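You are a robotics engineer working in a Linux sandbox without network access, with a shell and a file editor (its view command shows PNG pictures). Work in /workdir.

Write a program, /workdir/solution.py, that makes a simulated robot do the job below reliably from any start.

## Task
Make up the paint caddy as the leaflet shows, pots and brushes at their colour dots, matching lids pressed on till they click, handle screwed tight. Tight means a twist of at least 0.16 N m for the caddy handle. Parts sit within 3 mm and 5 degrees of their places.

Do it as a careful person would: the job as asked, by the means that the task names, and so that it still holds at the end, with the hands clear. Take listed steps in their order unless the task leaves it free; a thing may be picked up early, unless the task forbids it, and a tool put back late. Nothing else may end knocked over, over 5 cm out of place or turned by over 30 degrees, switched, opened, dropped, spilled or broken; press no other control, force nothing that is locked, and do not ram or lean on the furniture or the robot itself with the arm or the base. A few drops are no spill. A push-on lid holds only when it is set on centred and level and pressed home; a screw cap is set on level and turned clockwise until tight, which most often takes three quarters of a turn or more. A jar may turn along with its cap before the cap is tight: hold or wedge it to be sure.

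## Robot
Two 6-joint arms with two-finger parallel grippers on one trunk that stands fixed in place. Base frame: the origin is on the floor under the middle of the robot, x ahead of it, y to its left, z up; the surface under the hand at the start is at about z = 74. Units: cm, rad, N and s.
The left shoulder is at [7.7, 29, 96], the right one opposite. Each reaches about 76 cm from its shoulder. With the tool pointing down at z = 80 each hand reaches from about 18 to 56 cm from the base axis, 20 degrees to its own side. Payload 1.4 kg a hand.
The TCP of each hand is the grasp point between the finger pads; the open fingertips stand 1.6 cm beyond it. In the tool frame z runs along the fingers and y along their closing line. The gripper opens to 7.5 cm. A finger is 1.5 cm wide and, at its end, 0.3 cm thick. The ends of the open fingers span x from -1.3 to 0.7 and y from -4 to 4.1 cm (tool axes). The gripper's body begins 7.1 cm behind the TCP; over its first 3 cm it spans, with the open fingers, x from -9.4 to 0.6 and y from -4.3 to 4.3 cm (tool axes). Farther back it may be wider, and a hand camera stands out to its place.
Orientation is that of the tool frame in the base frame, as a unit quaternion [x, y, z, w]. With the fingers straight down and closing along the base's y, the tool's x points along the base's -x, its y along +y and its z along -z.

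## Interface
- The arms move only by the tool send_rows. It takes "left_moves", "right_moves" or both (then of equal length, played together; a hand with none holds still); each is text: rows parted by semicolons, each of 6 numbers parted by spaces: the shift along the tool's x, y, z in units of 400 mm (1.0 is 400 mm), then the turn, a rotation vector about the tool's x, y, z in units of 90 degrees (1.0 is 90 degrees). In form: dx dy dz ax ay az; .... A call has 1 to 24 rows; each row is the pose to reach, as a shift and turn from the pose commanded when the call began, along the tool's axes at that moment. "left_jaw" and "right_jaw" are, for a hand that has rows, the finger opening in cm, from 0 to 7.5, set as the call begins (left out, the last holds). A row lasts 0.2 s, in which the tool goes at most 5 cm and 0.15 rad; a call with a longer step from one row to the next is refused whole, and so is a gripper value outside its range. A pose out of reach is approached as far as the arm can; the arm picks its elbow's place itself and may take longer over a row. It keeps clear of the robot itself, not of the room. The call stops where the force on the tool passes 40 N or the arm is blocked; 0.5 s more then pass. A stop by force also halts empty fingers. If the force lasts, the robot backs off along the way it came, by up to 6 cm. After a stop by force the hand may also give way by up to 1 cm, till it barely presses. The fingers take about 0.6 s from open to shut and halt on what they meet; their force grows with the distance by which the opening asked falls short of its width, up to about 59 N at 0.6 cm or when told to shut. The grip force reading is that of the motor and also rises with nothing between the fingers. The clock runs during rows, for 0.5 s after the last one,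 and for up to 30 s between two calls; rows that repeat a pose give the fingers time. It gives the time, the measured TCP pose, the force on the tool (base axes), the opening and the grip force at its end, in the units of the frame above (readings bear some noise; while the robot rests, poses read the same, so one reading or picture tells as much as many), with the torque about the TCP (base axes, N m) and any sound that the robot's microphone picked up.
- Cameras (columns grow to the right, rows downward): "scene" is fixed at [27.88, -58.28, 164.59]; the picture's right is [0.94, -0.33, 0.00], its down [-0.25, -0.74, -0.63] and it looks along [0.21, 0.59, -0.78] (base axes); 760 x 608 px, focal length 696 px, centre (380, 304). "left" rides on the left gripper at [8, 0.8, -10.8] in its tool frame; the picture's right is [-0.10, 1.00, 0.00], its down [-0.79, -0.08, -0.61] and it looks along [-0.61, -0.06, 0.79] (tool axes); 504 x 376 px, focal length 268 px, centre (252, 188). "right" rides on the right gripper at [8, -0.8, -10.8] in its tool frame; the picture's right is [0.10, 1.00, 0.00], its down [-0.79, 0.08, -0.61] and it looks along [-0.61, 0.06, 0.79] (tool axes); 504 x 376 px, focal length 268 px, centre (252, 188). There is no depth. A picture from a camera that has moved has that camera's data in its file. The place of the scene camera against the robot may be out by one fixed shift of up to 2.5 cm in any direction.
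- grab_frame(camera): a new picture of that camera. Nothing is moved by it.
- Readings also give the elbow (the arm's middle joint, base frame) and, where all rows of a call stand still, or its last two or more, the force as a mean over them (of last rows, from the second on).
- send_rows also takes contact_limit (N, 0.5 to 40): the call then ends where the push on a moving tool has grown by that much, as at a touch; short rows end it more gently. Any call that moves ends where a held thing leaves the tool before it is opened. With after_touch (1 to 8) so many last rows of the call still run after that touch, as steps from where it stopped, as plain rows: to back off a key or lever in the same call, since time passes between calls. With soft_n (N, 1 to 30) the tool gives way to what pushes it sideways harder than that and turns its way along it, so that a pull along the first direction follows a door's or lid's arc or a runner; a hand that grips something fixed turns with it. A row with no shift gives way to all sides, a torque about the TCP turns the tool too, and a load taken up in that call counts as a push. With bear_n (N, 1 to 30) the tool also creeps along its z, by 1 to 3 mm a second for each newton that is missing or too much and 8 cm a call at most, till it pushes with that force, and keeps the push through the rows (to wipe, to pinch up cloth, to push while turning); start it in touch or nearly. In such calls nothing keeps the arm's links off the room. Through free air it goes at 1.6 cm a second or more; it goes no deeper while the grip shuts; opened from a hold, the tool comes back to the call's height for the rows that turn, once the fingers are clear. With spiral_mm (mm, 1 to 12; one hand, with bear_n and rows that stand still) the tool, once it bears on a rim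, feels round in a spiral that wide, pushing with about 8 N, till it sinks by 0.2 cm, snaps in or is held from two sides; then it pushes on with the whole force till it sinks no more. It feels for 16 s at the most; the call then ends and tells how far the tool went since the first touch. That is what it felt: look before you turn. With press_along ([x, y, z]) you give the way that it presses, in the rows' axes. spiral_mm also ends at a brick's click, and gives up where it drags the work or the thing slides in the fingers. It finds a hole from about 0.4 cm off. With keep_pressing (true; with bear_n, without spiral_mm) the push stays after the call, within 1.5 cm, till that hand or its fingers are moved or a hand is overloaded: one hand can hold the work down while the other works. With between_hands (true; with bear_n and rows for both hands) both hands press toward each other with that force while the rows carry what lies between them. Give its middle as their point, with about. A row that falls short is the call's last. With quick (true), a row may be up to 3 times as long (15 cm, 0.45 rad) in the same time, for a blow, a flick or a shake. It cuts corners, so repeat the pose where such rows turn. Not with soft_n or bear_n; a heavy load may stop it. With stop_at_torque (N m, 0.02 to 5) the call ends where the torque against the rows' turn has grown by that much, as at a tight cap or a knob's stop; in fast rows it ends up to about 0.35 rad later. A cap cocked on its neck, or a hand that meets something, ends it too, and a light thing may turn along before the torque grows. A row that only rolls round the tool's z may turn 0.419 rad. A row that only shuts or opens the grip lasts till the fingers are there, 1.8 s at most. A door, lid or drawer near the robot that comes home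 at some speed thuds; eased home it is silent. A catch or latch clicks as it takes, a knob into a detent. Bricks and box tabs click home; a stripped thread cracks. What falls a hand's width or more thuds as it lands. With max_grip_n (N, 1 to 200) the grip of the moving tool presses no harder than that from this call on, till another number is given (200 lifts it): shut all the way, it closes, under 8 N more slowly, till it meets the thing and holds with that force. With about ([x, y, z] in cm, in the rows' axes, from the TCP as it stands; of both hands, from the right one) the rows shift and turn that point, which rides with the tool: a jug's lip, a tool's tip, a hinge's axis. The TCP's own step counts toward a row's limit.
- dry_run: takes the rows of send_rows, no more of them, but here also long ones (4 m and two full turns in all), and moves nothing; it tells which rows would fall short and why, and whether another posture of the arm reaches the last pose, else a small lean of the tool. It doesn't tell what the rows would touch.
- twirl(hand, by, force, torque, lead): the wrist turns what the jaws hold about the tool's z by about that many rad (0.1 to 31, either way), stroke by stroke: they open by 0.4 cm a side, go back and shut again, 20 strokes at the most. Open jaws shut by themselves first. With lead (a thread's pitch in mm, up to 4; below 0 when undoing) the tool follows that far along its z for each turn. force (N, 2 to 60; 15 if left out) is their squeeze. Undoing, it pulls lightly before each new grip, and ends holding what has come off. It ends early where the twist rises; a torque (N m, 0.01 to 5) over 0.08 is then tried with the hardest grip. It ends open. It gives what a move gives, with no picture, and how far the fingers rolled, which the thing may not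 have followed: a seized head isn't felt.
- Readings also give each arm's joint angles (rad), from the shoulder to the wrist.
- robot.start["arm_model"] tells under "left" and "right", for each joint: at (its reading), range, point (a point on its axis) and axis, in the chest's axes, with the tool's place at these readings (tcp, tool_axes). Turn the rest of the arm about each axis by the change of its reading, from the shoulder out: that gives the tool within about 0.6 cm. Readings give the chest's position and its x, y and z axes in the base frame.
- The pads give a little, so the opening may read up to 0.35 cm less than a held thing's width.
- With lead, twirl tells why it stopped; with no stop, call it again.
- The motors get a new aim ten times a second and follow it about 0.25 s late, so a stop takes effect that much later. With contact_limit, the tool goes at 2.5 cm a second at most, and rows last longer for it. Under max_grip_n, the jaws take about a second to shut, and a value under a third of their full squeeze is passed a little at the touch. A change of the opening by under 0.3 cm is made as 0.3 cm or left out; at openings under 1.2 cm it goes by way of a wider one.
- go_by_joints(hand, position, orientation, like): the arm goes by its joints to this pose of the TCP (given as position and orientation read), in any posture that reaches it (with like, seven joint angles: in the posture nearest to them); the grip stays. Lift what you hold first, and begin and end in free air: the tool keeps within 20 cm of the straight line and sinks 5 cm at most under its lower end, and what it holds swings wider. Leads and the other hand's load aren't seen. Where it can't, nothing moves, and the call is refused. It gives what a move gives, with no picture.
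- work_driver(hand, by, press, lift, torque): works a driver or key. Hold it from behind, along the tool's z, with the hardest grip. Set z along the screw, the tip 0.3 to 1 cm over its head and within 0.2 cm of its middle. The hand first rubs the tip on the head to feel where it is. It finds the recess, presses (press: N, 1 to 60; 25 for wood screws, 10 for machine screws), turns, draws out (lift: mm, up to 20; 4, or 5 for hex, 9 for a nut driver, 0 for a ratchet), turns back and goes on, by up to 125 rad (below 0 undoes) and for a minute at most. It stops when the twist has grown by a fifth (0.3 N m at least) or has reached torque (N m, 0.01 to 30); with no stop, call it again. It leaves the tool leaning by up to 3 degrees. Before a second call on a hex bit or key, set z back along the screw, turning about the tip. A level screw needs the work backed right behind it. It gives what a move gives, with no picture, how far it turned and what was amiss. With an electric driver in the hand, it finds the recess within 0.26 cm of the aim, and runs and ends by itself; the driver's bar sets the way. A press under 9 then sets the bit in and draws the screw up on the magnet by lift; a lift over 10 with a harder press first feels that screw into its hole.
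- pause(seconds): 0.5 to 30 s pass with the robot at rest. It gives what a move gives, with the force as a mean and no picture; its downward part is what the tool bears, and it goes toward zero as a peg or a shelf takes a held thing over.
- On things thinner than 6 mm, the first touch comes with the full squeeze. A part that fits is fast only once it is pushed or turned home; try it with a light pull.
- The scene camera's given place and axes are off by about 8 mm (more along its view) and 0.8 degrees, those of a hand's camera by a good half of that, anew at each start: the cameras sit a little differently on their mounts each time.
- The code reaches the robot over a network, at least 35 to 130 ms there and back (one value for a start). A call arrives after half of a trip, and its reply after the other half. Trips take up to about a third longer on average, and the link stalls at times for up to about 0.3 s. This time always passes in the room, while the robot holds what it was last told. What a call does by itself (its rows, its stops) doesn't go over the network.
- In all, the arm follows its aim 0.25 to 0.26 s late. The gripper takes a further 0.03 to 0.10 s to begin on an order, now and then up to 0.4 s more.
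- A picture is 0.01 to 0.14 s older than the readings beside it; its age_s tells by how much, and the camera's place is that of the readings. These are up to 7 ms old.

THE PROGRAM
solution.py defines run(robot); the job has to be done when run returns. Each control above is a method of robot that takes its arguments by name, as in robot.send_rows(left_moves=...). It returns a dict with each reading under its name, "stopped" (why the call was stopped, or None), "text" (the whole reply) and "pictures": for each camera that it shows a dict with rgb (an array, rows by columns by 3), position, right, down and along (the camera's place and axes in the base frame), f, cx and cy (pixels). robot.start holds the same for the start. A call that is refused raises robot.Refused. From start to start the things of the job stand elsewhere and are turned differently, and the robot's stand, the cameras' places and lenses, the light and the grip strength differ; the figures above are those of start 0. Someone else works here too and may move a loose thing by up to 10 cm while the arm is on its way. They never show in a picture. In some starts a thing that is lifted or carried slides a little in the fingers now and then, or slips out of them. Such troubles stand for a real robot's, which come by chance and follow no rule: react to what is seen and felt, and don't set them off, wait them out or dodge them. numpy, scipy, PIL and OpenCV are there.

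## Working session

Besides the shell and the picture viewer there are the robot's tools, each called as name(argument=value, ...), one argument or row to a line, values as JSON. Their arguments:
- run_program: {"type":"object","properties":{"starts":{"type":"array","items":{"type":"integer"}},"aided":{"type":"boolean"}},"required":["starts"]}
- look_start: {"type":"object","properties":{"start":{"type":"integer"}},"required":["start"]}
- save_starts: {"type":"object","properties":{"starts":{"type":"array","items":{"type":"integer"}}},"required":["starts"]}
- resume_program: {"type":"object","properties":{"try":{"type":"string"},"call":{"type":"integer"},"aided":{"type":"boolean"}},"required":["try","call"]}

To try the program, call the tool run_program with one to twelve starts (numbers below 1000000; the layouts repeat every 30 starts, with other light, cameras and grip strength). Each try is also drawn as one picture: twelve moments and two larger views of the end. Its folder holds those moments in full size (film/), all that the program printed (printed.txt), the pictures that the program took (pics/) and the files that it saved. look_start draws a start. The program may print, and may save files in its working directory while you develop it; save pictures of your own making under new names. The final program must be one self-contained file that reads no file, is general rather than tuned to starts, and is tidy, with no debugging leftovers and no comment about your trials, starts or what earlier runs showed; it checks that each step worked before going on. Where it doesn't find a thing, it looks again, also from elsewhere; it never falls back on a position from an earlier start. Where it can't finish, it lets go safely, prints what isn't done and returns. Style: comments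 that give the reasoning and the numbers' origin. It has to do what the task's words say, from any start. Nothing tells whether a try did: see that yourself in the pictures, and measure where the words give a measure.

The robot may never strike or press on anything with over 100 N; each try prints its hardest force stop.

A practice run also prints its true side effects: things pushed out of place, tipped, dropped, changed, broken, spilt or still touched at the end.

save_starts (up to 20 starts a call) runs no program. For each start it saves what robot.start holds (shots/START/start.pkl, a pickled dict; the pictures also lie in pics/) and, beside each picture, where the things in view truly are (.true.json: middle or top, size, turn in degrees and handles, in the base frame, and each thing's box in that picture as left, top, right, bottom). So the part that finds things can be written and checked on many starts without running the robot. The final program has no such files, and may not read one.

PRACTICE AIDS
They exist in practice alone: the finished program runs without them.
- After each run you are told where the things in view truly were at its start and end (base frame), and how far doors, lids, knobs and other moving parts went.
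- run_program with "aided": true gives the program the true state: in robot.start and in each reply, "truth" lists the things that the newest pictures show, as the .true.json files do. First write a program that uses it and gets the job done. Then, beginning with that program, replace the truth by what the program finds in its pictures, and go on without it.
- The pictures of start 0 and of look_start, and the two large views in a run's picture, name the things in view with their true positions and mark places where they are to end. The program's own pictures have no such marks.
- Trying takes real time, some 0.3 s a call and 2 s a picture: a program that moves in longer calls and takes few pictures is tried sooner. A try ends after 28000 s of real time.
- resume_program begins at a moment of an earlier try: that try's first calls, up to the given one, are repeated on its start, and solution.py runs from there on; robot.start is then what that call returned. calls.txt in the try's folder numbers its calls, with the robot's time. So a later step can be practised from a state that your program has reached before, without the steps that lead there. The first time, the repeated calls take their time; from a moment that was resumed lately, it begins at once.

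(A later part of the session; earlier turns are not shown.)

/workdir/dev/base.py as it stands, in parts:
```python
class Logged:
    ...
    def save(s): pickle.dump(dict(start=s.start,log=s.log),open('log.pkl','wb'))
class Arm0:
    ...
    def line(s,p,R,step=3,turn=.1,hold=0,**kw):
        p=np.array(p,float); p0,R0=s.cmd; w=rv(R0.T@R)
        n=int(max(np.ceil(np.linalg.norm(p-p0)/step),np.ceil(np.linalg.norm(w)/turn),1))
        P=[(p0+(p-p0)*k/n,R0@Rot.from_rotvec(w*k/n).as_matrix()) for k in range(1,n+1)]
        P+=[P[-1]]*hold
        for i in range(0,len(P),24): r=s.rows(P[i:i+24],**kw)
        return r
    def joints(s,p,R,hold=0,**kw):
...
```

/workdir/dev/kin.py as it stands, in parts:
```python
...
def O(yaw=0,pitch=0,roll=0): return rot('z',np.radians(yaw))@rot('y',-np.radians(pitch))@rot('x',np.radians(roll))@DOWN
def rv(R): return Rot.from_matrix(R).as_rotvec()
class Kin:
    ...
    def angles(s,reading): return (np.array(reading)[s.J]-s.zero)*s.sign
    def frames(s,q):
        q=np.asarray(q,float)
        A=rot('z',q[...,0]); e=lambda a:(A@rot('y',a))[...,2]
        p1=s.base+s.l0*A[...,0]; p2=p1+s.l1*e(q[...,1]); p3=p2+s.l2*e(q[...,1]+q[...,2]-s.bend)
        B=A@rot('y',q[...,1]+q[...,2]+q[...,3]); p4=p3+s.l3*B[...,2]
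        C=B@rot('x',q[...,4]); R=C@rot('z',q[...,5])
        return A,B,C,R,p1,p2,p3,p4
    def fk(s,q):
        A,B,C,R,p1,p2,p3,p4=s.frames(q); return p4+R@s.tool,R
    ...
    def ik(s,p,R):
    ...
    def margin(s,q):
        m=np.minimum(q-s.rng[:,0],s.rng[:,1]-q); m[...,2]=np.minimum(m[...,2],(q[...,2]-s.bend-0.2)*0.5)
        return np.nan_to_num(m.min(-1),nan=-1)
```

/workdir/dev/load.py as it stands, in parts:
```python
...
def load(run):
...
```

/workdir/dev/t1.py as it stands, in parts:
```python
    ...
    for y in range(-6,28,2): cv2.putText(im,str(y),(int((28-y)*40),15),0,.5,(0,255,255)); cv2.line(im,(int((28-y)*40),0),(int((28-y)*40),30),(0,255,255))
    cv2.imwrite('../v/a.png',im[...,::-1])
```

View /workdir/v/a.png

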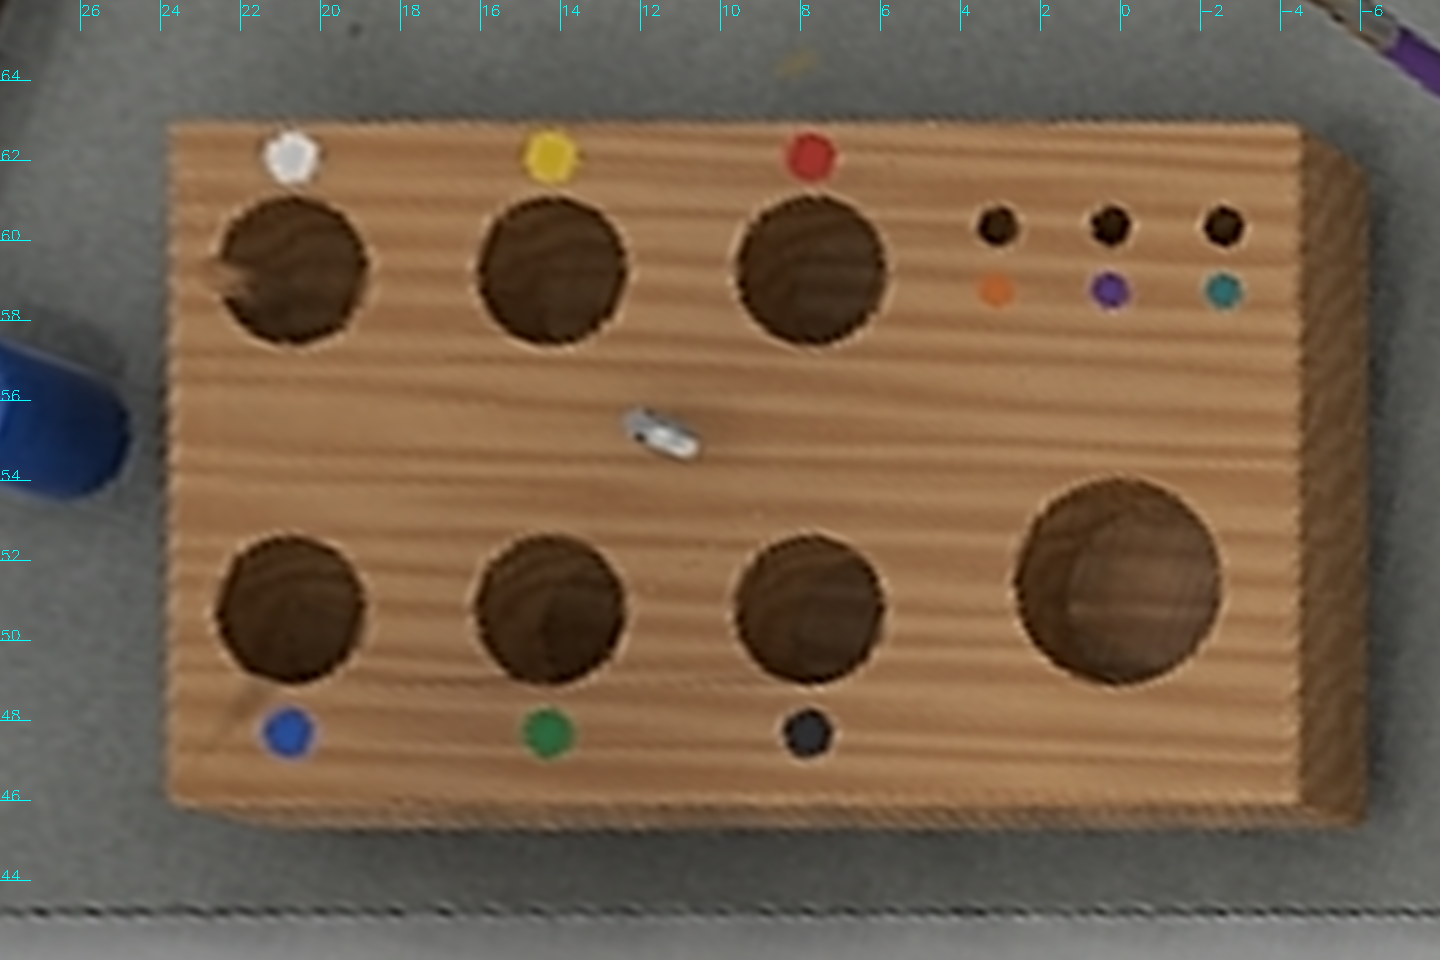

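View /workdir/v/b.png

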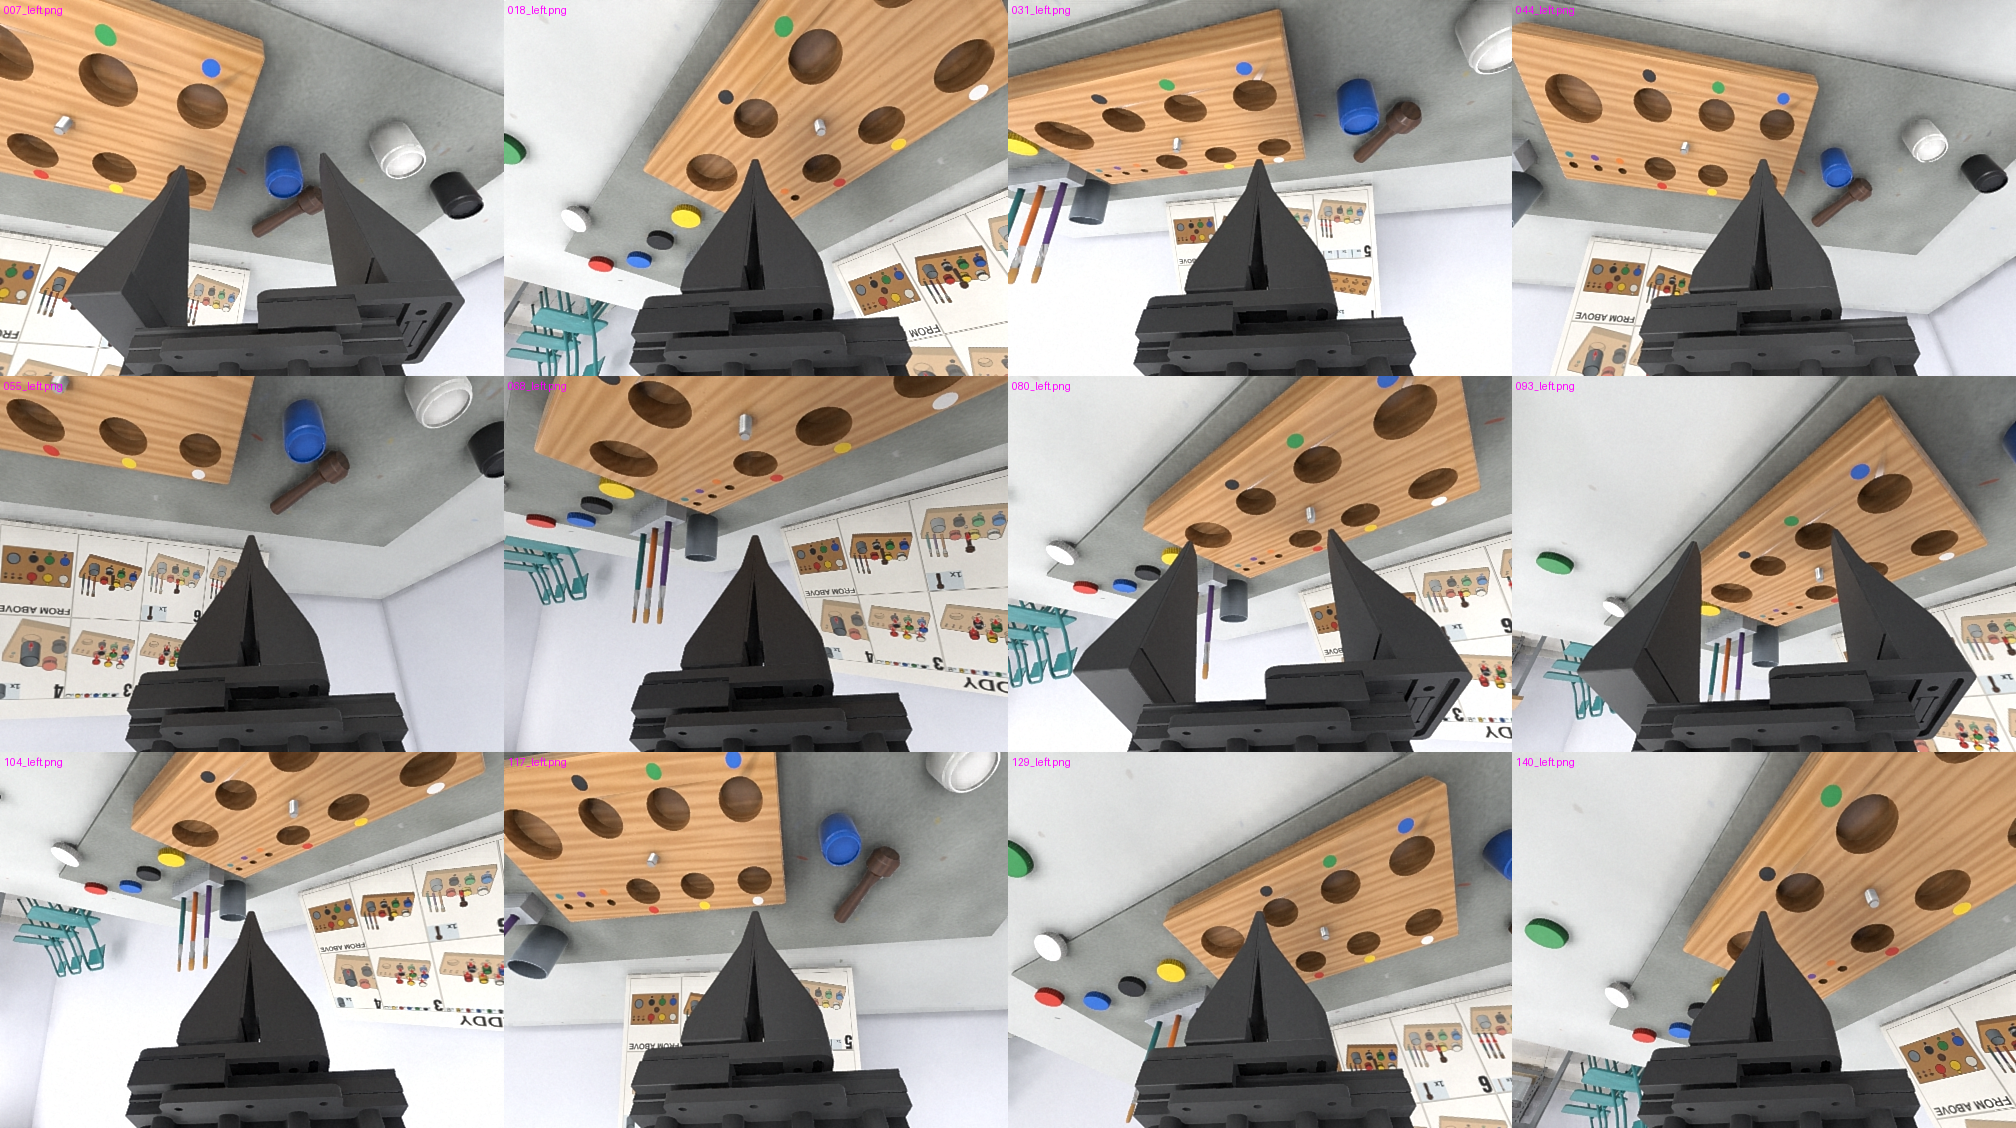

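```bash
cd /workdir/dev; cat > vis0.py <<'EOF'
from kin import *; from load import *
from scipy.optimize import least_squares
from scipy import ndimage
class Cam:
    def __init__(s,p,R,f,c): s.p=np.array(p,float); s.R=R; s.f=f; s.c=np.array(c)
    @staticmethod
    def of(d):
        U,_,V=np.linalg.svd(np.c_[d['right'],d['down'],d['along']]); return Cam(d['position'],U@V,d['f'],(d['cx']-.5,d['cy']-.5))
    def proj(s,P):
        Q=(P-s.p)@s.R; return Q[...,:2]/np.maximum(Q[...,2:],.1)*s.f+s.c
    def moved(s,x,about=None):
        D=Rot.from_rotvec(x[3:]).as_matrix(); about=s.p if about is None else about
        return Cam(about+D@(s.p-about)+x[:3],D@s.R,s.f,s.c)
def sample(im,uv):
    sh=uv.shape[:-1]; uv=uv.reshape(-1,1,2).astype(np.float32); out=[]
    for i in range(0,len(uv),30000): out.append(cv2.remap(im,uv[i:i+30000],None,cv2.INTER_CUBIC,borderMode=cv2.BORDER_REPLICATE))
    return np.concatenate(out).reshape(sh+im.shape[2:])
G0=dict(row=4.25,pitch=6.5,rh=1.9,dx=7.2,dx2=7.2,rd=.65,bx=-3.55,by=-14.17,rb=2.6,sx=5.35,sy=-11.15,sp=2.83,rs=.5,sdx=3.72,rsd=.45,x0=-9.1,x1=7.95,y0=-18.77,y1=9.63,h=2.4)
WOOD=np.array([200,150,100.])
COL=dict(blue=(50,100,210),green=(60,150,80),black=(55,55,60),white=(230,230,230),yellow=(235,200,50),red=(200,60,50),orange=(235,120,50),purple=(110,70,150),teal=(50,140,140))
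def circ(c,r,n):
    a=np.arange(n)*2*np.pi/n; N=np.c_[np.cos(a),np.sin(a),0*a]; return np.r_[c,0]+r*N,N
def model(g):
    P=[];N=[];W=[]
    def add(pn,col):
        w=WOOD-np.array(col); P.append(pn[0]);N.append(pn[1]);W.append(np.tile(w/np.linalg.norm(w),(len(pn[0]),1)))
    for i,c in enumerate(['black','green','blue','red','yellow','white']):
        s=1 if i>2 else -1; y=(i%3-1)*g['pitch']
        add(circ((s*g['row'],y),g['rh'],32),(90,60,30)); add(circ((g['dx'] if s>0 else -g['dx2'],y),g['rd'],16),COL[c])
    add(circ((g['bx'],g['by']),g['rb'],40),(90,60,30))
    for i,c in enumerate(['orange','purple','teal']):
        add(circ((g['sx'],g['sy']-i*g['sp']),g['rs'],12),(50,30,10)); add(circ((g['sdx'],g['sy']-i*g['sp']),g['rsd'],12),COL[c])
    C=np.array([[g['x0'],g['y0'],0],[g['x1'],g['y0'],0],[g['x1'],g['y1'],0],[g['x0'],g['y1'],0]])
    for i in range(4):
        a,b=C[i],C[(i+1)%4]; t=np.linspace(.03,.97,30)[:,None]; n=np.cross(b-a,[0,0,1]); n/=np.linalg.norm(n)
        P.append(a+(b-a)*t);N.append(np.tile(n,(30,1)));W.append(np.tile([-.75,0,.66],(30,1)))
    return np.vstack(P),np.vstack(N),np.vstack(W)
def grip_mask(im,gap):
    m=(im.max(2)<95)&(np.ptp(im,axis=2)<25)
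    m=cv2.morphologyEx(m.astype(np.uint8),cv2.MORPH_OPEN,np.ones((3,3)))
    l,n=ndimage.label(m); k=np.unique(l[-3:,200:300]); m=np.isin(l,k[k>0])
    return cv2.dilate(ndimage.binary_fill_holes(m).astype(np.uint8),np.ones((9,9)))>0
def measure(im,mask,cam,P,N,W,w):
    uv=cam.proj(P); t=cam.proj(P+.01*np.cross(N,[0,0,1]))-uv; n=np.c_[-t[:,1],t[:,0]]; n/=np.linalg.norm(n,axis=1)[:,None]+1e-9
    n*=np.sign(np.sum(n*(cam.proj(P+.01*N)-uv),1))[:,None]
    s=np.arange(-w-1,w+1.01,.5); prof=np.einsum('ijk,ik->ij',sample(im,uv[:,None]+s[None,:,None]*n[:,None]),W)
    g=prof[:,2:]-prof[:,:-2]; s=s[1:-1]; k=(g*np.exp(-.5*(s/w)**2))[:,1:-1].argmax(1)+1; i=np.arange(len(k))
    a,b,c=g[i,k-1],g[i,k],g[i,k+1]; off=s[k]+.5*np.clip(.5*(a-c)/(a-2*b+c-1e-9),-1,1)
    H,Wd=mask.shape; ok=(uv[:,0]>3)&(uv[:,0]<Wd-4)&(uv[:,1]>3)&(uv[:,1]<H-4)&(b>8)&((P-cam.p)@cam.R[:,2]>2)
    ok[ok]=~mask[uv[ok,1].astype(int),uv[ok,0].astype(int)]
    out=np.abs(W[:,1])<1e-9; ok&=~(out&(np.sum((cam.p-P)*N,1)>0))
    return ok,uv+off[:,None]*n,n
def coarse(im,mask,cam,g,org):
    wood=im[...,0]-im[...,2]; wood=cv2.GaussianBlur(np.clip(wood,0,90),(0,0),2)
    X,Y=np.meshgrid(np.arange(-14,13,.7),np.arange(-23,14,.7)); X=X.ravel();Y=Y.ravel()
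    v=((X>g['x0'])&(X<g['x1'])&(Y>g['y0'])&(Y<g['y1']))*1.
    for cx,cy,r in [(s*4.25,y,1.9) for s in(-1,1) for y in(-6.5,0,6.5)]+[(g['bx'],g['by'],2.6)]: v[np.hypot(X-cx,Y-cy)<r]=.3
    P=np.c_[X,Y,0*X]+org; best=(-9,)
    for rz in np.radians(np.arange(-8,8.1,2)):
        c1=cam.moved(np.r_[0,0,0,cam.R[:,2]*rz]); uv=c1.proj(P)
        for du in range(-40,41,4):
            for dv in range(-40,41,4):
                u=(uv+[du,dv]).astype(int); ok=(u[:,0]>=0)&(u[:,0]<504)&(u[:,1]>=0)&(u[:,1]<376); ok[ok]=~mask[u[ok,1],u[ok,0]]
                if ok.sum()<100: continue
                a=wood[u[ok,1],u[ok,0]]; b=v[ok]; a=a-a.mean(); b=b-b.mean(); sc=a@b/np.sqrt((a@a)*(b@b)+1e-9)
                if sc>best[0]: best=(sc,c1,du,dv)
    sc,c1,du,dv=best
    return c1.moved(np.r_[0,0,0,c1.R@np.array([dv,-du,0])/300]),sc
def fit(im,mask,cam,g,org,ws=(12,8,8,5,3,2,2)):
    P,N,W=model(g); P=P+org
    for w in ws:
        ok,q,n=measure(im,mask,cam,P,N,W,w)
        f=lambda x:np.r_[np.sum((cam.moved(x).proj(P[ok])-q[ok])*n[ok],1),x[:3]*.3]
        r=least_squares(f,np.zeros(6),loss='cauchy',f_scale=w/5,max_nfev=12); cam=cam.moved(r.x)
    return cam,ok,q,n,r.fun[:-3]
if __name__=='__main__':
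    import sys
    out=[]
    for run,org in (('005_start0',[55,14.22,77.3]),('005_start2',[55,9.22,77.3])):
        L=load(run); org=np.array(org)
        for i,e in enumerate(L['log']):
            if e['call']!='grab_frame': last=e; continue
            h=e['kw']['camera']
            if h=='scene': continue
            im=img(e).astype(np.float32); mask=grip_mask(im,0); c0=Cam.of(e['r']['pictures'][h])
            c,sc=coarse(im,mask,c0,G0,org); c,ok,q,n,res=fit(im,mask,c,G0,org)
            print(run,h,i,'%.2f'%sc,ok.sum(),(np.abs(res)<.5).sum(),'%.2f'%np.median(np.abs(res)),(c.p-c0.p).round(2),np.degrees(rv(c.R@c0.R.T)).round(1))
            out.append(dict(run=run,h=h,i=i,file=e['file'],c0=c0,c=c,org=org,good=(np.abs(res)<.5).sum(),n=ok.sum(),last=last))
    pickle.dump([{**o,'c0':vars(o['c0']),'c':vars(o['c'])} for o in out],open('fits.pkl','wb'))
EOF
time python3 vis0.py > fits.txt; sed -n '1~4p' fits.txt
```

```text
005_start0 left 5 0.88 257 209 0.28 [ 0.06  0.75 -0.34] [-1.7  2.1  2.4]
005_start0 left 13 0.87 338 265 0.24 [-0.19  1.66 -0.57] [0.2 3.  2.9]
005_start0 left 22 0.88 399 308 0.28 [-0.24  1.7  -0.62] [-1.1  3.7  2.4]
005_start0 left 30 0.82 439 366 0.22 [-0.57  1.08 -0.78] [-1.7  3.   1.7]
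005_start0 left 39 0.91 358 291 0.24 [ 0.13  0.86 -0.1 ] [-0.7  2.2  2.9]
005_start0 left 47 0.94 185 169 0.16 [-0.38  0.85 -0.87] [-1.9  1.4  2. ]
005_start0 left 56 0.84 328 264 0.23 [-0.61  1.45 -1.16] [-1.1  4.2  1.3]
005_start0 left 65 0.91 393 322 0.23 [-0.43  1.32 -0.52] [-1.   3.4  2.4]
005_start0 left 73 0.94 211 186 0.17 [-0.44  0.88 -0.75] [-1.7  1.6  1.8]
005_start0 left 82 0.85 339 262 0.23 [-0.45  1.76 -0.92] [-0.7  3.8  1.8]
005_start0 left 90 0.85 370 299 0.24 [-0.66  1.7  -1.05] [-1.   4.1  1.6]
005_start0 left 99 0.81 442 353 0.24 [-0.56  1.72 -0.94] [-0.5  3.6  1.8]
005_start0 left 107 0.91 409 332 0.23 [-0.1   1.02 -0.24] [-1.4  2.8  2.4]
005_start0 left 116 0.92 273 219 0.22 [-0.15  1.73 -0.58] [0.2 3.1 2.7]
005_start0 left 125 0.93 168 156 0.12 [-0.41  0.84 -1.22] [-2.   1.8  1.1]
005_start0 left 133 0.84 456 345 0.29 [-0.46  1.26 -0.73] [-1.5  3.3  1.5]
005_start0 right 146 0.86 215 145 0.29 [ 2.22 -0.54 -1.38] [-5.7  2.8  2.9]
005_start0 right 154 0.91 290 190 0.37 [ 2.12 -0.93 -1.22] [-5.6  3.9  3.3]
005_start0 right 163 0.79 327 194 0.42 [ 2.36 -0.47 -1.48] [-5.   3.2  3. ]
005_start0 right 171 0.89 305 195 0.36 [ 2.27 -0.34 -1.17] [-4.7  3.   2.7]
005_start0 right 180 0.90 327 205 0.41 [ 2.1  -0.35 -1.41] [-4.7  3.2  2.7]
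005_start0 right 189 0.78 169 62 1.06 [ 1.   -1.63  1.84] [-6.9  6.9  1. ]
005_start0 right 197 0.84 356 199 0.43 [ 2.22 -0.65 -1.25] [-5.2  3.5  3.3]
005_start0 right 206 0.92 219 149 0.32 [ 2.06 -0.58 -1.32] [-5.4  3.2  3.3]
005_start0 right 214 0.76 373 220 0.41 [ 2.17 -0.64 -1.26] [-5.3  4.   3.3]
005_start2 left 9 0.90 307 249 0.28 [ 0.8   1.41 -1.43] [ 2.3  4.3 -0.2]
005_start2 left 17 0.83 394 329 0.21 [ 0.11  1.04 -1.32] [ 1.2  5.  -0.1]
005_start2 left 26 0.86 409 321 0.24 [ 0.82  0.85 -0.4 ] [0.8 4.1 0.1]
005_start2 left 35 0.81 335 270 0.21 [ 0.77  0.97 -0.54] [1.5 4.4 0.2]
005_start2 left 43 0.93 213 182 0.22 [ 0.7   1.13 -1.08] [ 0.6  4.2 -0. ]
005_start2 left 52 0.81 343 266 0.21 [ 0.71  1.22 -0.74] [1.8 4.5 0.2]
005_start2 left 60 0.84 334 265 0.22 [ 0.21  1.06 -1.29] [ 1.7  4.8 -0.1]
005_start2 left 69 0.85 403 333 0.19 [ 0.45  1.37 -0.82] [2.3 4.2 0.4]
005_start2 left 77 0.96 228 202 0.17 [ 0.41  1.07 -0.95] [1.  3.7 0.1]
005_start2 left 86 0.86 368 307 0.20 [ 0.16  1.36 -1.23] [1.9 4.7 0.2]
005_start2 left 95 0.88 377 307 0.21 [ 0.35  1.4  -0.77] [1.8 4.5 0.4]
005_start2 left 103 0.89 361 313 0.20 [ 0.7   1.14 -0.98] [ 2.   4.2 -0. ]
005_start2 left 112 0.89 278 223 0.23 [ 0.01  1.28 -1.08] [ 2.1  4.8 -0. ]
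005_start2 left 120 0.91 352 313 0.19 [ 0.81  1.25 -1.13] [ 2.1  4.2 -0. ]
005_start2 left 129 0.83 347 281 0.19 [ 0.42  1.03 -0.85] [ 1.2  4.6 -0.3]
005_start2 left 137 0.89 261 218 0.21 [ 0.55  1.45 -0.64] [2.3 4.2 0.5]
005_start2 right 150 0.89 365 215 0.44 [ 0.12 -0.57 -1.12] [-1.2  0.3  3.4]
005_start2 right 159 0.92 357 212 0.42 [ 0.45 -0.58 -0.92] [-0.4  0.1  3. ]
005_start2 right 167 0.83 391 221 0.42 [ 0.34 -0.68 -1.16] [-1.   0.7  3.1]
005_start2 right 176 0.85 434 249 0.43 [ 0.19 -0.59 -1.02] [-0.6  0.5  3.3]
005_start2 right 184 0.81 456 248 0.45 [ 0.12 -0.74 -1.07] [-1.1  0.9  2.9]
005_start2 right 193 0.91 189 134 0.31 [ 0.88 -0.84 -1.07] [-0.5 -0.4  2.9]
005_start2 right 201 0.81 307 192 0.43 [ 0.54 -0.55 -1.14] [-0.8  0.1  3.2]
005_start2 right 210 0.85 334 197 0.41 [ 0.9  -0.36 -0.97] [0.7 0.5 2.3]
real	1m19.130s
user	1m18.257s
sys	0m0.268s
```

```bash
cd /workdir/dev; cat > t2.py <<'EOF'
from vis0 import *
np.set_printoptions(precision=3,suppress=True,linewidth=200)
F=pickle.load(open('fits.pkl','rb'))
F=[o for o in F if o['good']>0.5*o['n']]
for o in F: o['c']=Cam(**o['c']); o['im']=img(o).astype(np.float32); o['mask']=grip_mask(o['im'],0)
keys=[k for k in G0 if k not in('pitch','h')]
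def ba(FF,g,extra=True):
    ex=np.zeros(4)
    for it in range(4):
        P,N,W=model(g); dP=[]
        for k in keys: g2=dict(g); g2[k]+=.01; dP.append((model(g2)[0]-P)/.01)
        H=0;B=0;allr=[];S=[]
        for o in FF:
            c=o['c']; ok,q,n=measure(o['im'],o['mask'],c,P+o['org'],N,W,2); Q=P[ok]+o['org']; q=q[ok]; n=n[ok]
            uv=c.proj(Q); d=(uv-c.c)/c.f; E=np.c_[np.sum(d*n,1)*c.f,np.sum(d*n,1)*(d*d).sum(1)*c.f,n[:,0],n[:,1]]*extra
            r0=np.sum((uv-q)*n,1); r=r0+E@ex
            Jc=np.array([np.sum((c.moved(x*1e-4).proj(Q)-uv)*n,1)/1e-4 for x in np.eye(6)]).T
            Jg=np.c_[np.array([np.sum((c.proj(Q+d[ok]*1e-3)-uv)*n,1)/1e-3 for d in dP]).T,E]
            w=1/np.sqrt(1+(r/.4)**2); Jc=Jc*w[:,None]; Jg=Jg*w[:,None]; allr.append(r); r=r*w
            Pi=np.linalg.pinv(Jc); Jr=Jg-Jc@(Pi@Jg); H=H+Jr.T@Jr; B=B+Jr.T@r; S.append((Pi,Jg,r))
        x=-np.linalg.solve(H+1e-3*np.eye(len(B)),B)
        for o,(Pi,Jg,r) in zip(FF,S): o['c']=o['c'].moved(-Pi@(r+Jg@x))
        for k,v in zip(keys,x): g[k]+=v
        ex+=x[-4:]
    print(np.median(np.abs(np.concatenate(allr))),ex,{k:round(float(v),3) for k,v in g.items()})
    return g
for run in('005_start0','005_start2'):
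    for h in('left','right'):
        ba([o for o in F if o['run']==run and o['h']==h],dict(G0))
g=ba(F,dict(G0),False)
pickle.dump([{**o,'c':vars(o['c']),'im':0,'mask':0} for o in F],open('fits2.pkl','wb'))
EOF
time python3 t2.py
```

```text
0.10917971475567678 [-0.002 -0.001 -0.001  0.001] {'row': 4.264, 'pitch': 6.5, 'rh': 1.882, 'dx': 7.137, 'dx2': 7.35, 'rd': 0.618, 'bx': -3.559, 'by': -14.216, 'rb': 2.589, 'sx': 5.382, 'sy': -11.186, 'sp': 2.852, 'rs': 0.467, 'sdx': 3.783, 'rsd': 0.429, 'x0': -9.132, 'x1': 7.923, 'y0': -18.513, 'y1': 9.685, 'h': 2.4}
0.17329854669130684 [-0.006 -0.001  0.14  -1.644] {'row': 4.264, 'pitch': 6.5, 'rh': 1.853, 'dx': 7.141, 'dx2': 7.352, 'rd': 0.594, 'bx': -3.554, 'by': -14.208, 'rb': 2.586, 'sx': 5.375, 'sy': -11.164, 'sp': 2.848, 'rs': 0.462, 'sdx': 3.805, 'rsd': 0.426, 'x0': -9.1, 'x1': 7.927, 'y0': -18.625, 'y1': 9.581, 'h': 2.4}
0.11617368332586309 [-0.005 -0.002  0.206 -0.829] {'row': 4.263, 'pitch': 6.5, 'rh': 1.887, 'dx': 7.14, 'dx2': 7.348, 'rd': 0.619, 'bx': -3.56, 'by': -14.211, 'rb': 2.592, 'sx': 5.375, 'sy': -11.184, 'sp': 2.847, 'rs': 0.471, 'sdx': 3.776, 'rsd': 0.431, 'x0': -9.117, 'x1': 7.917, 'y0': -18.492, 'y1': 9.67, 'h': 2.4}
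0.1843009131685719 [-0.006 -0.    -0.11  -1.651] {'row': 4.268, 'pitch': 6.5, 'rh': 1.848, 'dx': 7.153, 'dx2': 7.342, 'rd': 0.592, 'bx': -3.558, 'by': -14.216, 'rb': 2.583, 'sx': 5.379, 'sy': -11.176, 'sp': 2.853, 'rs': 0.447, 'sdx': 3.806, 'rsd': 0.417, 'x0': -9.159, 'x1': 7.947, 'y0': -18.624, 'y1': 9.605, 'h': 2.4}
0.1443339497879727 [0. 0. 0. 0.] {'row': 4.261, 'pitch': 6.5, 'rh': 1.876, 'dx': 7.129, 'dx2': 7.344, 'rd': 0.613, 'bx': -3.552, 'by': -14.22, 'rb': 2.588, 'sx': 5.377, 'sy': -11.179, 'sp': 2.847, 'rs': 0.47, 'sdx': 3.79, 'rsd': 0.431, 'x0': -9.114, 'x1': 7.908, 'y0': -18.527, 'y1': 9.66, 'h': 2.4}
real	0m11.160s
user	0m10.413s
sys	0m0.669s
```

```bash
cd /workdir/dev; cat > t3.py <<'EOF'
from vis0 import *
np.set_printoptions(precision=2,suppress=True,linewidth=220)
F=pickle.load(open('fits2.pkl','rb'))
for run in('005_start0','005_start2'):
  L=load(run)
  for h in('left','right'):
    k=Kin(L['start']['arm_model'][h]); FF=[o for o in F if o['run']==run and o['h']==h]
    q=np.array([k.angles(o['last']['r'][h+'_joint angles']) for o in FF]); qc=np.array([k.ik(*o['last']['note']['cmd']) if o['last']['note'] else np.full(6,np.nan) for o in FF])
    for i in range(len(q)):
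        if np.isnan(qc[i,0]): qc[i]=qc[i-1]
    p,R=k.fk(q); c0p=np.array([o['c0']['p'] for o in FF]); c0R=np.array([o['c0']['R'] for o in FF])
    mp=np.einsum('nji,nj->ni',R,c0p-p); mR=R.transpose(0,2,1)@c0R
    print(run,h,len(FF),'mount',mp.mean(0),mp.std(0),np.degrees(rv(mR@mR[0].T).std(0)))
    mp=mp.mean(0); mR=Rot.from_matrix(mR).mean().as_matrix()
    cp=np.array([o['c']['p'] for o in FF]); cR=np.array([o['c']['R'] for o in FF]); org=FF[0]['org']
    A,B,C,R,p1,p2,p3,p4=k.frames(q)
    pts=[(p1+p2)/2,(p2+p3)/2,(p3+p4)/2,p4+R@np.array([0,0,6.])]; ms=[1.3,1.,.5,.8]
    g=np.array([0,0,-1.]); tq=np.zeros_like(q)
    for j,(ax,o,i0) in enumerate([(A[...,2],p1,0),(A[...,1],p1,0),(A[...,1],p2,1),(A[...,1],p3,2),(B[...,0],p4,3),(C[...,2],p4,3)]):
        tq[:,j]=sum(m*np.sum(np.cross(P-o,g)*ax,1) for P,m in zip(pts[i0:],ms[i0:]))/10
    sg=np.tanh((qc-q)/np.radians([.15,.6,.5,.5,.4,.4]))
    def f(x,use,full=False):
        x=x*use
        qq=q+np.radians(x[:6]+x[6:12]*tq+x[12:18]*sg+x[30:36]*np.tanh(tq*10)+x[36:42]*(q-q.mean(0)))
        p,R=k.fk(qq); P=p+R@(mp+x[18:21]); RR=R@Rot.from_rotvec(np.radians(x[21:24])).as_matrix()@mR
        D=Rot.from_rotvec(np.radians(x[27:30])).as_matrix()
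        tp=org+x[24:27]+(cp-org)@D.T; tR=D@cR
        e=rv(RR@tR.transpose(0,2,1)); ep=P+RR[...,2]*14-tp-tR[...,2]*14
        if full: return ep,np.degrees(e)
        return np.r_[ep.ravel(),e.ravel()*20,x*.003]
    for name,idx in (('mount+base',list(range(18,30))),('off',list(range(6))+list(range(18,30))),('off+flex',list(range(12))+list(range(18,30))),('off+flex+dir',list(range(30))),('+gravsign',list(range(36))),('+gain',list(range(42)))):
        use=np.zeros(42); use[idx]=1
        r=least_squares(f,np.zeros(42),args=(use,),loss='soft_l1',f_scale=.1); ep,e=f(r.x,use,True); x=r.x*use
        print('  ',name,'pos',ep.std(0),'ang',e.std(0))
        if name in('off+flex+dir','+gain'): print('       off',x[:6],'flex',x[6:12],'dir',x[12:18],'mount',x[18:24],'\n       base',x[24:30],'gs',x[30:36],'gain',x[36:])
EOF
time python3 t3.py
```

```text
005_start0 left 63 mount [  7.97   0.84 -10.84] [0.03 0.02 0.03] [0.04 0.05 0.05]
   mount+base pos [0.13 0.17 0.19] ang [0.34 0.27 0.22]
   off pos [0.06 0.13 0.08] ang [0.11 0.21 0.19]
   off+flex pos [0.06 0.14 0.08] ang [0.11 0.13 0.17]
   off+flex+dir pos [0.06 0.08 0.07] ang [0.07 0.16 0.06]
       off [ 4.1  -0.46  2.4   1.44  1.42 -1.44] flex [ 0.    0.05 -0.18  0.66  0.88 -0.  ] dir [-0.15 -0.07  0.01 -0.03 -0.13 -0.06] mount [ 0.4  -0.3  -0.14  0.16  0.05 -1.34] 
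       base [-0.51  1.82  0.13 -0.13  0.74  4.  ] gs [-0.  0.  0. -0.  0.  0.] gain [-0.  0.  0. -0.  0. -0.]
   +gravsign pos [0.06 0.08 0.07] ang [0.07 0.15 0.06]
   +gain pos [0.05 0.05 0.04] ang [0.06 0.13 0.09]
       off [ 0.26 -0.72  1.21  0.6   1.4  -1.4 ] flex [ 0.    0.22 -0.28  1.69  4.73 -0.  ] dir [-0.19 -0.08 -0.02 -0.05 -0.13 -0.04] mount [ 0.57 -0.32 -0.06  0.21  0.16 -1.34] 
       base [-1.62 -1.38 -0.26 -0.01  0.98  0.12] gs [-0.   -0.72  1.19  0.42 -0.31  0.  ] gain [ 0.79 -0.14  1.04  1.34  0.76 -0.22]
005_start0 right 34 mount [  7.93  -0.72 -10.76] [0.03 0.03 0.03] [0.03 0.07 0.05]
   mount+base pos [0.17 0.17 0.23] ang [0.32 0.25 0.23]
   off pos [0.13 0.07 0.15] ang [0.13 0.12 0.23]
   off+flex pos [0.07 0.12 0.12] ang [0.13 0.14 0.17]
   off+flex+dir pos [0.05 0.06 0.04] ang [0.1  0.1  0.07]
       off [-2.24  1.51  2.62  4.47 -0.65 -1.92] flex [-0.    0.04 -0.74  1.63  0.82 -0.  ] dir [-0.19 -0.16 -0.03 -0.06 -0.16 -0.07] mount [-0.46 -0.44  0.8  -0.42  0.32 -1.84] 
       base [-0.8  -2.02  0.07 -0.13  0.51 -1.77] gs [ 0. -0.  0. -0.  0.  0.] gain [-0. -0. -0. -0. -0.  0.]
   +gravsign pos [0.05 0.06 0.04] ang [0.1  0.1  0.07]
   +gain pos [0.04 0.06 0.04] ang [0.09 0.08 0.07]
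       off [-2.91 -0.79  1.41  1.43 -0.58 -1.88] flex [ 0.    0.34 -0.75  2.57 -7.13 -0.  ] dir [-0.2  -0.16 -0.04 -0.07 -0.15 -0.06] mount [-0.38 -0.45  0.69 -0.49  1.11 -1.79] 
       base [-0.33 -2.59 -0.21 -0.27  0.79 -2.45] gs [-0.   -0.79  1.4   1.55 -0.2  -0.  ] gain [ 0.61 -0.92  0.9   1.54 -2.56 -0.45]
005_start2 left 63 mount [  7.93   0.83 -10.84] [0.04 0.03 0.03] [0.05 0.09 0.04]
   mount+base pos [0.22 0.23 0.28] ang [0.59 0.34 0.21]
   off pos [0.14 0.14 0.16] ang [0.15 0.31 0.2 ]
   off+flex pos [0.14 0.14 0.15] ang [0.13 0.28 0.19]
   off+flex+dir pos [0.13 0.06 0.14] ang [0.09 0.3  0.06]
       off [11.11  0.5   0.18  4.59  0.47 -0.25] flex [ 0.    0.04 -0.16  0.6  -0.18  0.  ] dir [-0.19 -0.09  0.05 -0.01 -0.18 -0.1 ] mount [ 0.05 -0.54  0.05  0.31  0.1  -0.13] 
       base [ 1.26  8.2   0.83 -0.2   0.6  11.14] gs [-0. -0.  0. -0. -0.  0.] gain [-0. -0. -0.  0. -0.  0.]
   +gravsign pos [0.13 0.06 0.14] ang [0.09 0.3  0.06]
   +gain pos [0.13 0.05 0.14] ang [0.09 0.25 0.08]
       off [10.41  1.12  0.41  2.65  0.28 -0.24] flex [ 0.   -0.1  -0.17  2.56 -1.03 -0.  ] dir [-0.2  -0.1   0.02 -0.06 -0.19 -0.08] mount [ 0.16 -0.53  0.26  0.49 -0.01 -0.16] 
       base [ 1.03  7.64  0.02 -0.13  0.7  10.46] gs [-0.    1.17  0.41  0.22  0.26 -0.  ] gain [ 0.53  1.32  0.73  1.95  0.31 -0.  ]
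005_start2 right 35 mount [  7.91  -0.74 -10.75] [0.04 0.04 0.03] [0.06 0.05 0.05]
   mount+base pos [0.12 0.11 0.16] ang [0.26 0.21 0.37]
   off pos [0.03 0.15 0.08] ang [0.1  0.16 0.18]
   off+flex pos [0.03 0.15 0.08] ang [0.1  0.13 0.16]
   off+flex+dir pos [0.05 0.06 0.05] ang [0.09 0.09 0.1 ]
       off [-1.63  0.62  1.46 -0.29 -2.16 -1.54] flex [-0.    0.06 -0.29  0.64  0.74 -0.  ] dir [-0.16 -0.09  0.01 -0.05 -0.14 -0.09] mount [ 0.52 -0.64 -0.17 -0.29 -0.17 -1.39] 
       base [ 0.14 -1.46 -0.22  0.26  1.08 -1.07] gs [ 0.  0. -0.  0.  0. -0.] gain [ 0.  0. -0.  0.  0.  0.]
   +gravsign pos [0.05 0.06 0.05] ang [0.09 0.1  0.09]
   +gain pos [0.04 0.05 0.04] ang [0.09 0.08 0.1 ]
       off [-4.09  2.92 -1.37  0.6  -2.24 -1.54] flex [-0.   -0.36  0.58  0.84  1.91  0.  ] dir [-0.19 -0.09 -0.02 -0.06 -0.14 -0.04] mount [ 0.5  -0.67  0.   -0.24 -0.22 -1.41] 
       base [ 1.55 -3.71 -1.23 -0.12  1.67 -3.5 ] gs [ 0.    2.93 -1.38 -1.19  0.15  0.  ] gain [0.97 3.08 1.01 0.93 0.77 0.01]
real	0m8.606s
user	0m16.922s
sys	0m0.056s
```

```bash
cd /workdir; cat > dev/exp2.py <<'EOF'
def run(robot):
    robot=Logged(robot)
    try: main(robot)
    finally: robot.save()
def main(robot):
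    A={h:Arm0(robot,h,robot.start['arm_model'][h]) for h in('left','right')}
    c=robot.start['pictures']['scene']
    A['left'].joints([28,45,97],O(0,10))
    a=A['right']; a.joints([35,-30,105],O(0,40))
    for axis,gap in((1,7.5),(0,7.5),(0,3.6),(0,0),(2,7.5)):
        best=None
        for d in (50,55,60,65):
          ctr=c['position']+d*c['along']
          for sg in(1,-1):
            for ang in np.arange(0,360,10):
                e=sg*c['along']; u=np.cos(np.radians(ang))*c['right']+np.sin(np.radians(ang))*c['down']; u-=e*(u@e); u/=np.linalg.norm(u); e=e/np.linalg.norm(e)
                R=np.zeros((3,3)); R[:,axis]=e; R[:,(axis+1)%3]=u; R[:,(axis+2)%3]=np.cross(e,u)
                p=ctr+R@np.array([1,0,8]); m=a.k.margin(a.k.ik(p,R))
                if axis==2 and sg==1: continue
                if m>.1 and (best is None or m-d*.03>best[0]): best=(m-d*.03,p,R)
        print(axis,best)
        if best is None: continue
        a.joints(best[1],best[2],hold=4,jaw=gap); robot.grab_frame(camera='scene'); robot.grab_frame(camera='right')
    a.joints([35,-30,105],O(0,40))
    for h,sg in(('left',1),('right',-1)):
        a=A[h]; a.joints([28,30*sg,84],O(0,0))
        for gap in(7.5,6,4.5,3,1.5,0):
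            a.line([28,30*sg,84],O(0,0),hold=4,jaw=gap); robot.grab_frame(camera=h)
        a.joints([28,45*sg,97],O(0,10))
EOF
cat dev/kin.py dev/base.py dev/exp2.py > solution.py
```

```text
(no output)
```

run_program(
  starts=[0],
)

```text
start 0: the program ran to its end; ended at 51 s after 43 calls; force stops 0; side effects: none; picture: runs/006_start0/film.png
truly, at the start (base frame, cm): white paint pot middle [50.2, 37.4, 77.0], turned -49.0 degrees; yellow paint pot middle [33.0, 27.7, 76.1], turned -119.0 degrees; red paint pot middle [46.6, 51.7, 77.0], turned 37.0 degrees; blue paint pot middle [55.9, 28.6, 77.0], turned -81.0 degrees; green paint pot middle [27.5, 39.2, 76.1], turned -1.0 degrees; black paint pot middle [53.5, 48.0, 77.0], turned 158.0 degrees; orange paintbrush middle [61.2, -16.0, 83.3], turned -90.0 degrees; purple paintbrush middle [61.2, -12.0, 83.3], turned -90.0 degrees; teal paintbrush middle [61.2, -20.0, 83.3], turned -90.0 degrees; rinse beaker middle [68.0, -13.8, 78.2], turned 75.0 degrees; white pot lid middle [42.9, -23.3, 75.2], turned -19.0 degrees; yellow pot lid middle [54.2, -12.0, 75.4], turned -90.0 degrees; red pot lid middle [49.8, -34.0, 75.4], turned -170.0 degrees; blue pot lid middle [54.2, -28.0, 75.4], turned -90.0 degrees; green pot lid middle [33.1, -15.9, 74.5], turned -22.0 degrees; black pot lid middle [54.2, -20.0, 75.4], turned -90.0 degrees
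truly, at the end (base frame, cm): white paint pot middle [50.2, 37.4, 77.0], turned -49.0 degrees; yellow paint pot middle [33.0, 27.7, 76.1], turned -119.0 degrees; red paint pot middle [46.6, 51.7, 77.0], turned 37.0 degrees; blue paint pot middle [55.9, 28.6, 77.0], turned -81.0 degrees; green paint pot middle [27.5, 39.2, 76.1], turned -1.0 degrees; black paint pot middle [53.5, 48.0, 77.0], turned 158.0 degrees; orange paintbrush middle [61.2, -16.0, 83.3], turned -90.0 degrees; purple paintbrush middle [61.2, -12.0, 83.3], turned -90.0 degrees; teal paintbrush middle [61.2, -20.0, 83.3], turned -90.0 degrees; rinse beaker middle [68.0, -13.8, 78.2], turned 75.0 degrees; white pot lid middle [42.9, -23.3, 75.2], turned -19.0 degrees; yellow pot lid middle [54.2, -12.0, 75.4], turned -90.0 degrees; red pot lid middle [49.8, -34.0, 75.4], turned -170.0 degrees; blue pot lid middle [54.2, -28.0, 75.4], turned -90.0 degrees; green pot lid middle [33.1, -15.9, 74.5], turned -22.0 degrees; black pot lid middle [54.2, -20.0, 75.4], turned -90.0 degrees
1 (np.float64(-0.6496026134134381), array([ 45.66328604, -27.6312066 , 128.40643982]), array([[ 0.41220354,  0.20540642,  0.88763531],
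       [-0.77399254,  0.59291852,  0.22222324],
       [-0.48064934, -0.77862432,  0.40338614]]))
0 (np.float64(-0.6457563373838398), array([ 45.45664489, -26.26458844, 128.10828296]), array([[ 0.20540642, -0.41216155,  0.88765481],
       [ 0.59291852,  0.77400306,  0.22218663],
       [-0.77862432,  0.48066842,  0.40336341]]))
0 (np.float64(-0.6457563373838398), array([ 45.45664489, -26.26458844, 128.10828296]), array([[ 0.20540642, -0.41216155,  0.88765481],
       [ 0.59291852,  0.77400306,  0.22218663],
       [-0.77862432,  0.48066842,  0.40336341]]))
0 (np.float64(-0.6457563373838398), array([ 45.45664489, -26.26458844, 128.10828296]), array([[ 0.20540642, -0.41216155,  0.88765481],
       [ 0.59291852,  0.77400306,  0.22218663],
       [-0.77862432,  0.48066842,  0.40336341]]))
2 None
```

```bash
cd /workdir/dev; cat > t4.py <<'EOF'
from vis0 import *
L=load('006_'); k=Kin(L['start']['arm_model']['right']); ims=[]; hand=[]
for e in L['log']:
    if e['call']!='grab_frame': last=e; continue
    c=e['kw']['camera']
    if c!='scene': hand.append(img(e)); continue
    p,R=k.fk(k.angles(last['r']['right_joint angles'])); cam=Cam.of(e['r']['pictures']['scene'])
    S=24; A,Z=np.meshgrid(np.arange(-15,15,1/S),np.arange(-30,5,1/S))
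    Q=np.stack([A,0*A,Z],-1) if not ims else np.stack([0*A-2,A,Z],-1)
    im=sample(img(e),cam.proj(p+Q@R.T)); im=(255*(im/255.)**.6).astype(np.uint8)
    for a in range(-14,15,2):
        cv2.line(im,((a+15)*S,0),((a+15)*S,840),(0,255,255) if a else (255,0,0),1) if a%4==0 else 0; cv2.putText(im,str(a),((a+15)*S,830),0,.4,(255,0,0))
    for z in range(-28,5,4): cv2.line(im,(0,(z+30)*S),(720,(z+30)*S),(0,255,255) if z else (255,0,0),1); cv2.putText(im,str(z),(0,(z+30)*S),0,.5,(255,0,0))
    ims.append(im)
cv2.imwrite('../v/a.png',np.hstack([ims[0],ims[1],ims[3]])[...,::-1])
h=[cv2.resize((255*(i[130:]/255.)**.6).astype(np.uint8),None,fx=2,fy=2,interpolation=cv2.INTER_CUBIC) for i in (hand[4],hand[7],hand[9],hand[10])]
cv2.imwrite('../v/b.png',np.vstack([np.hstack(h[:2]),np.hstack(h[2:])])[...,::-1])
EOF
python3 t4.py
```

```text
(no output)
```

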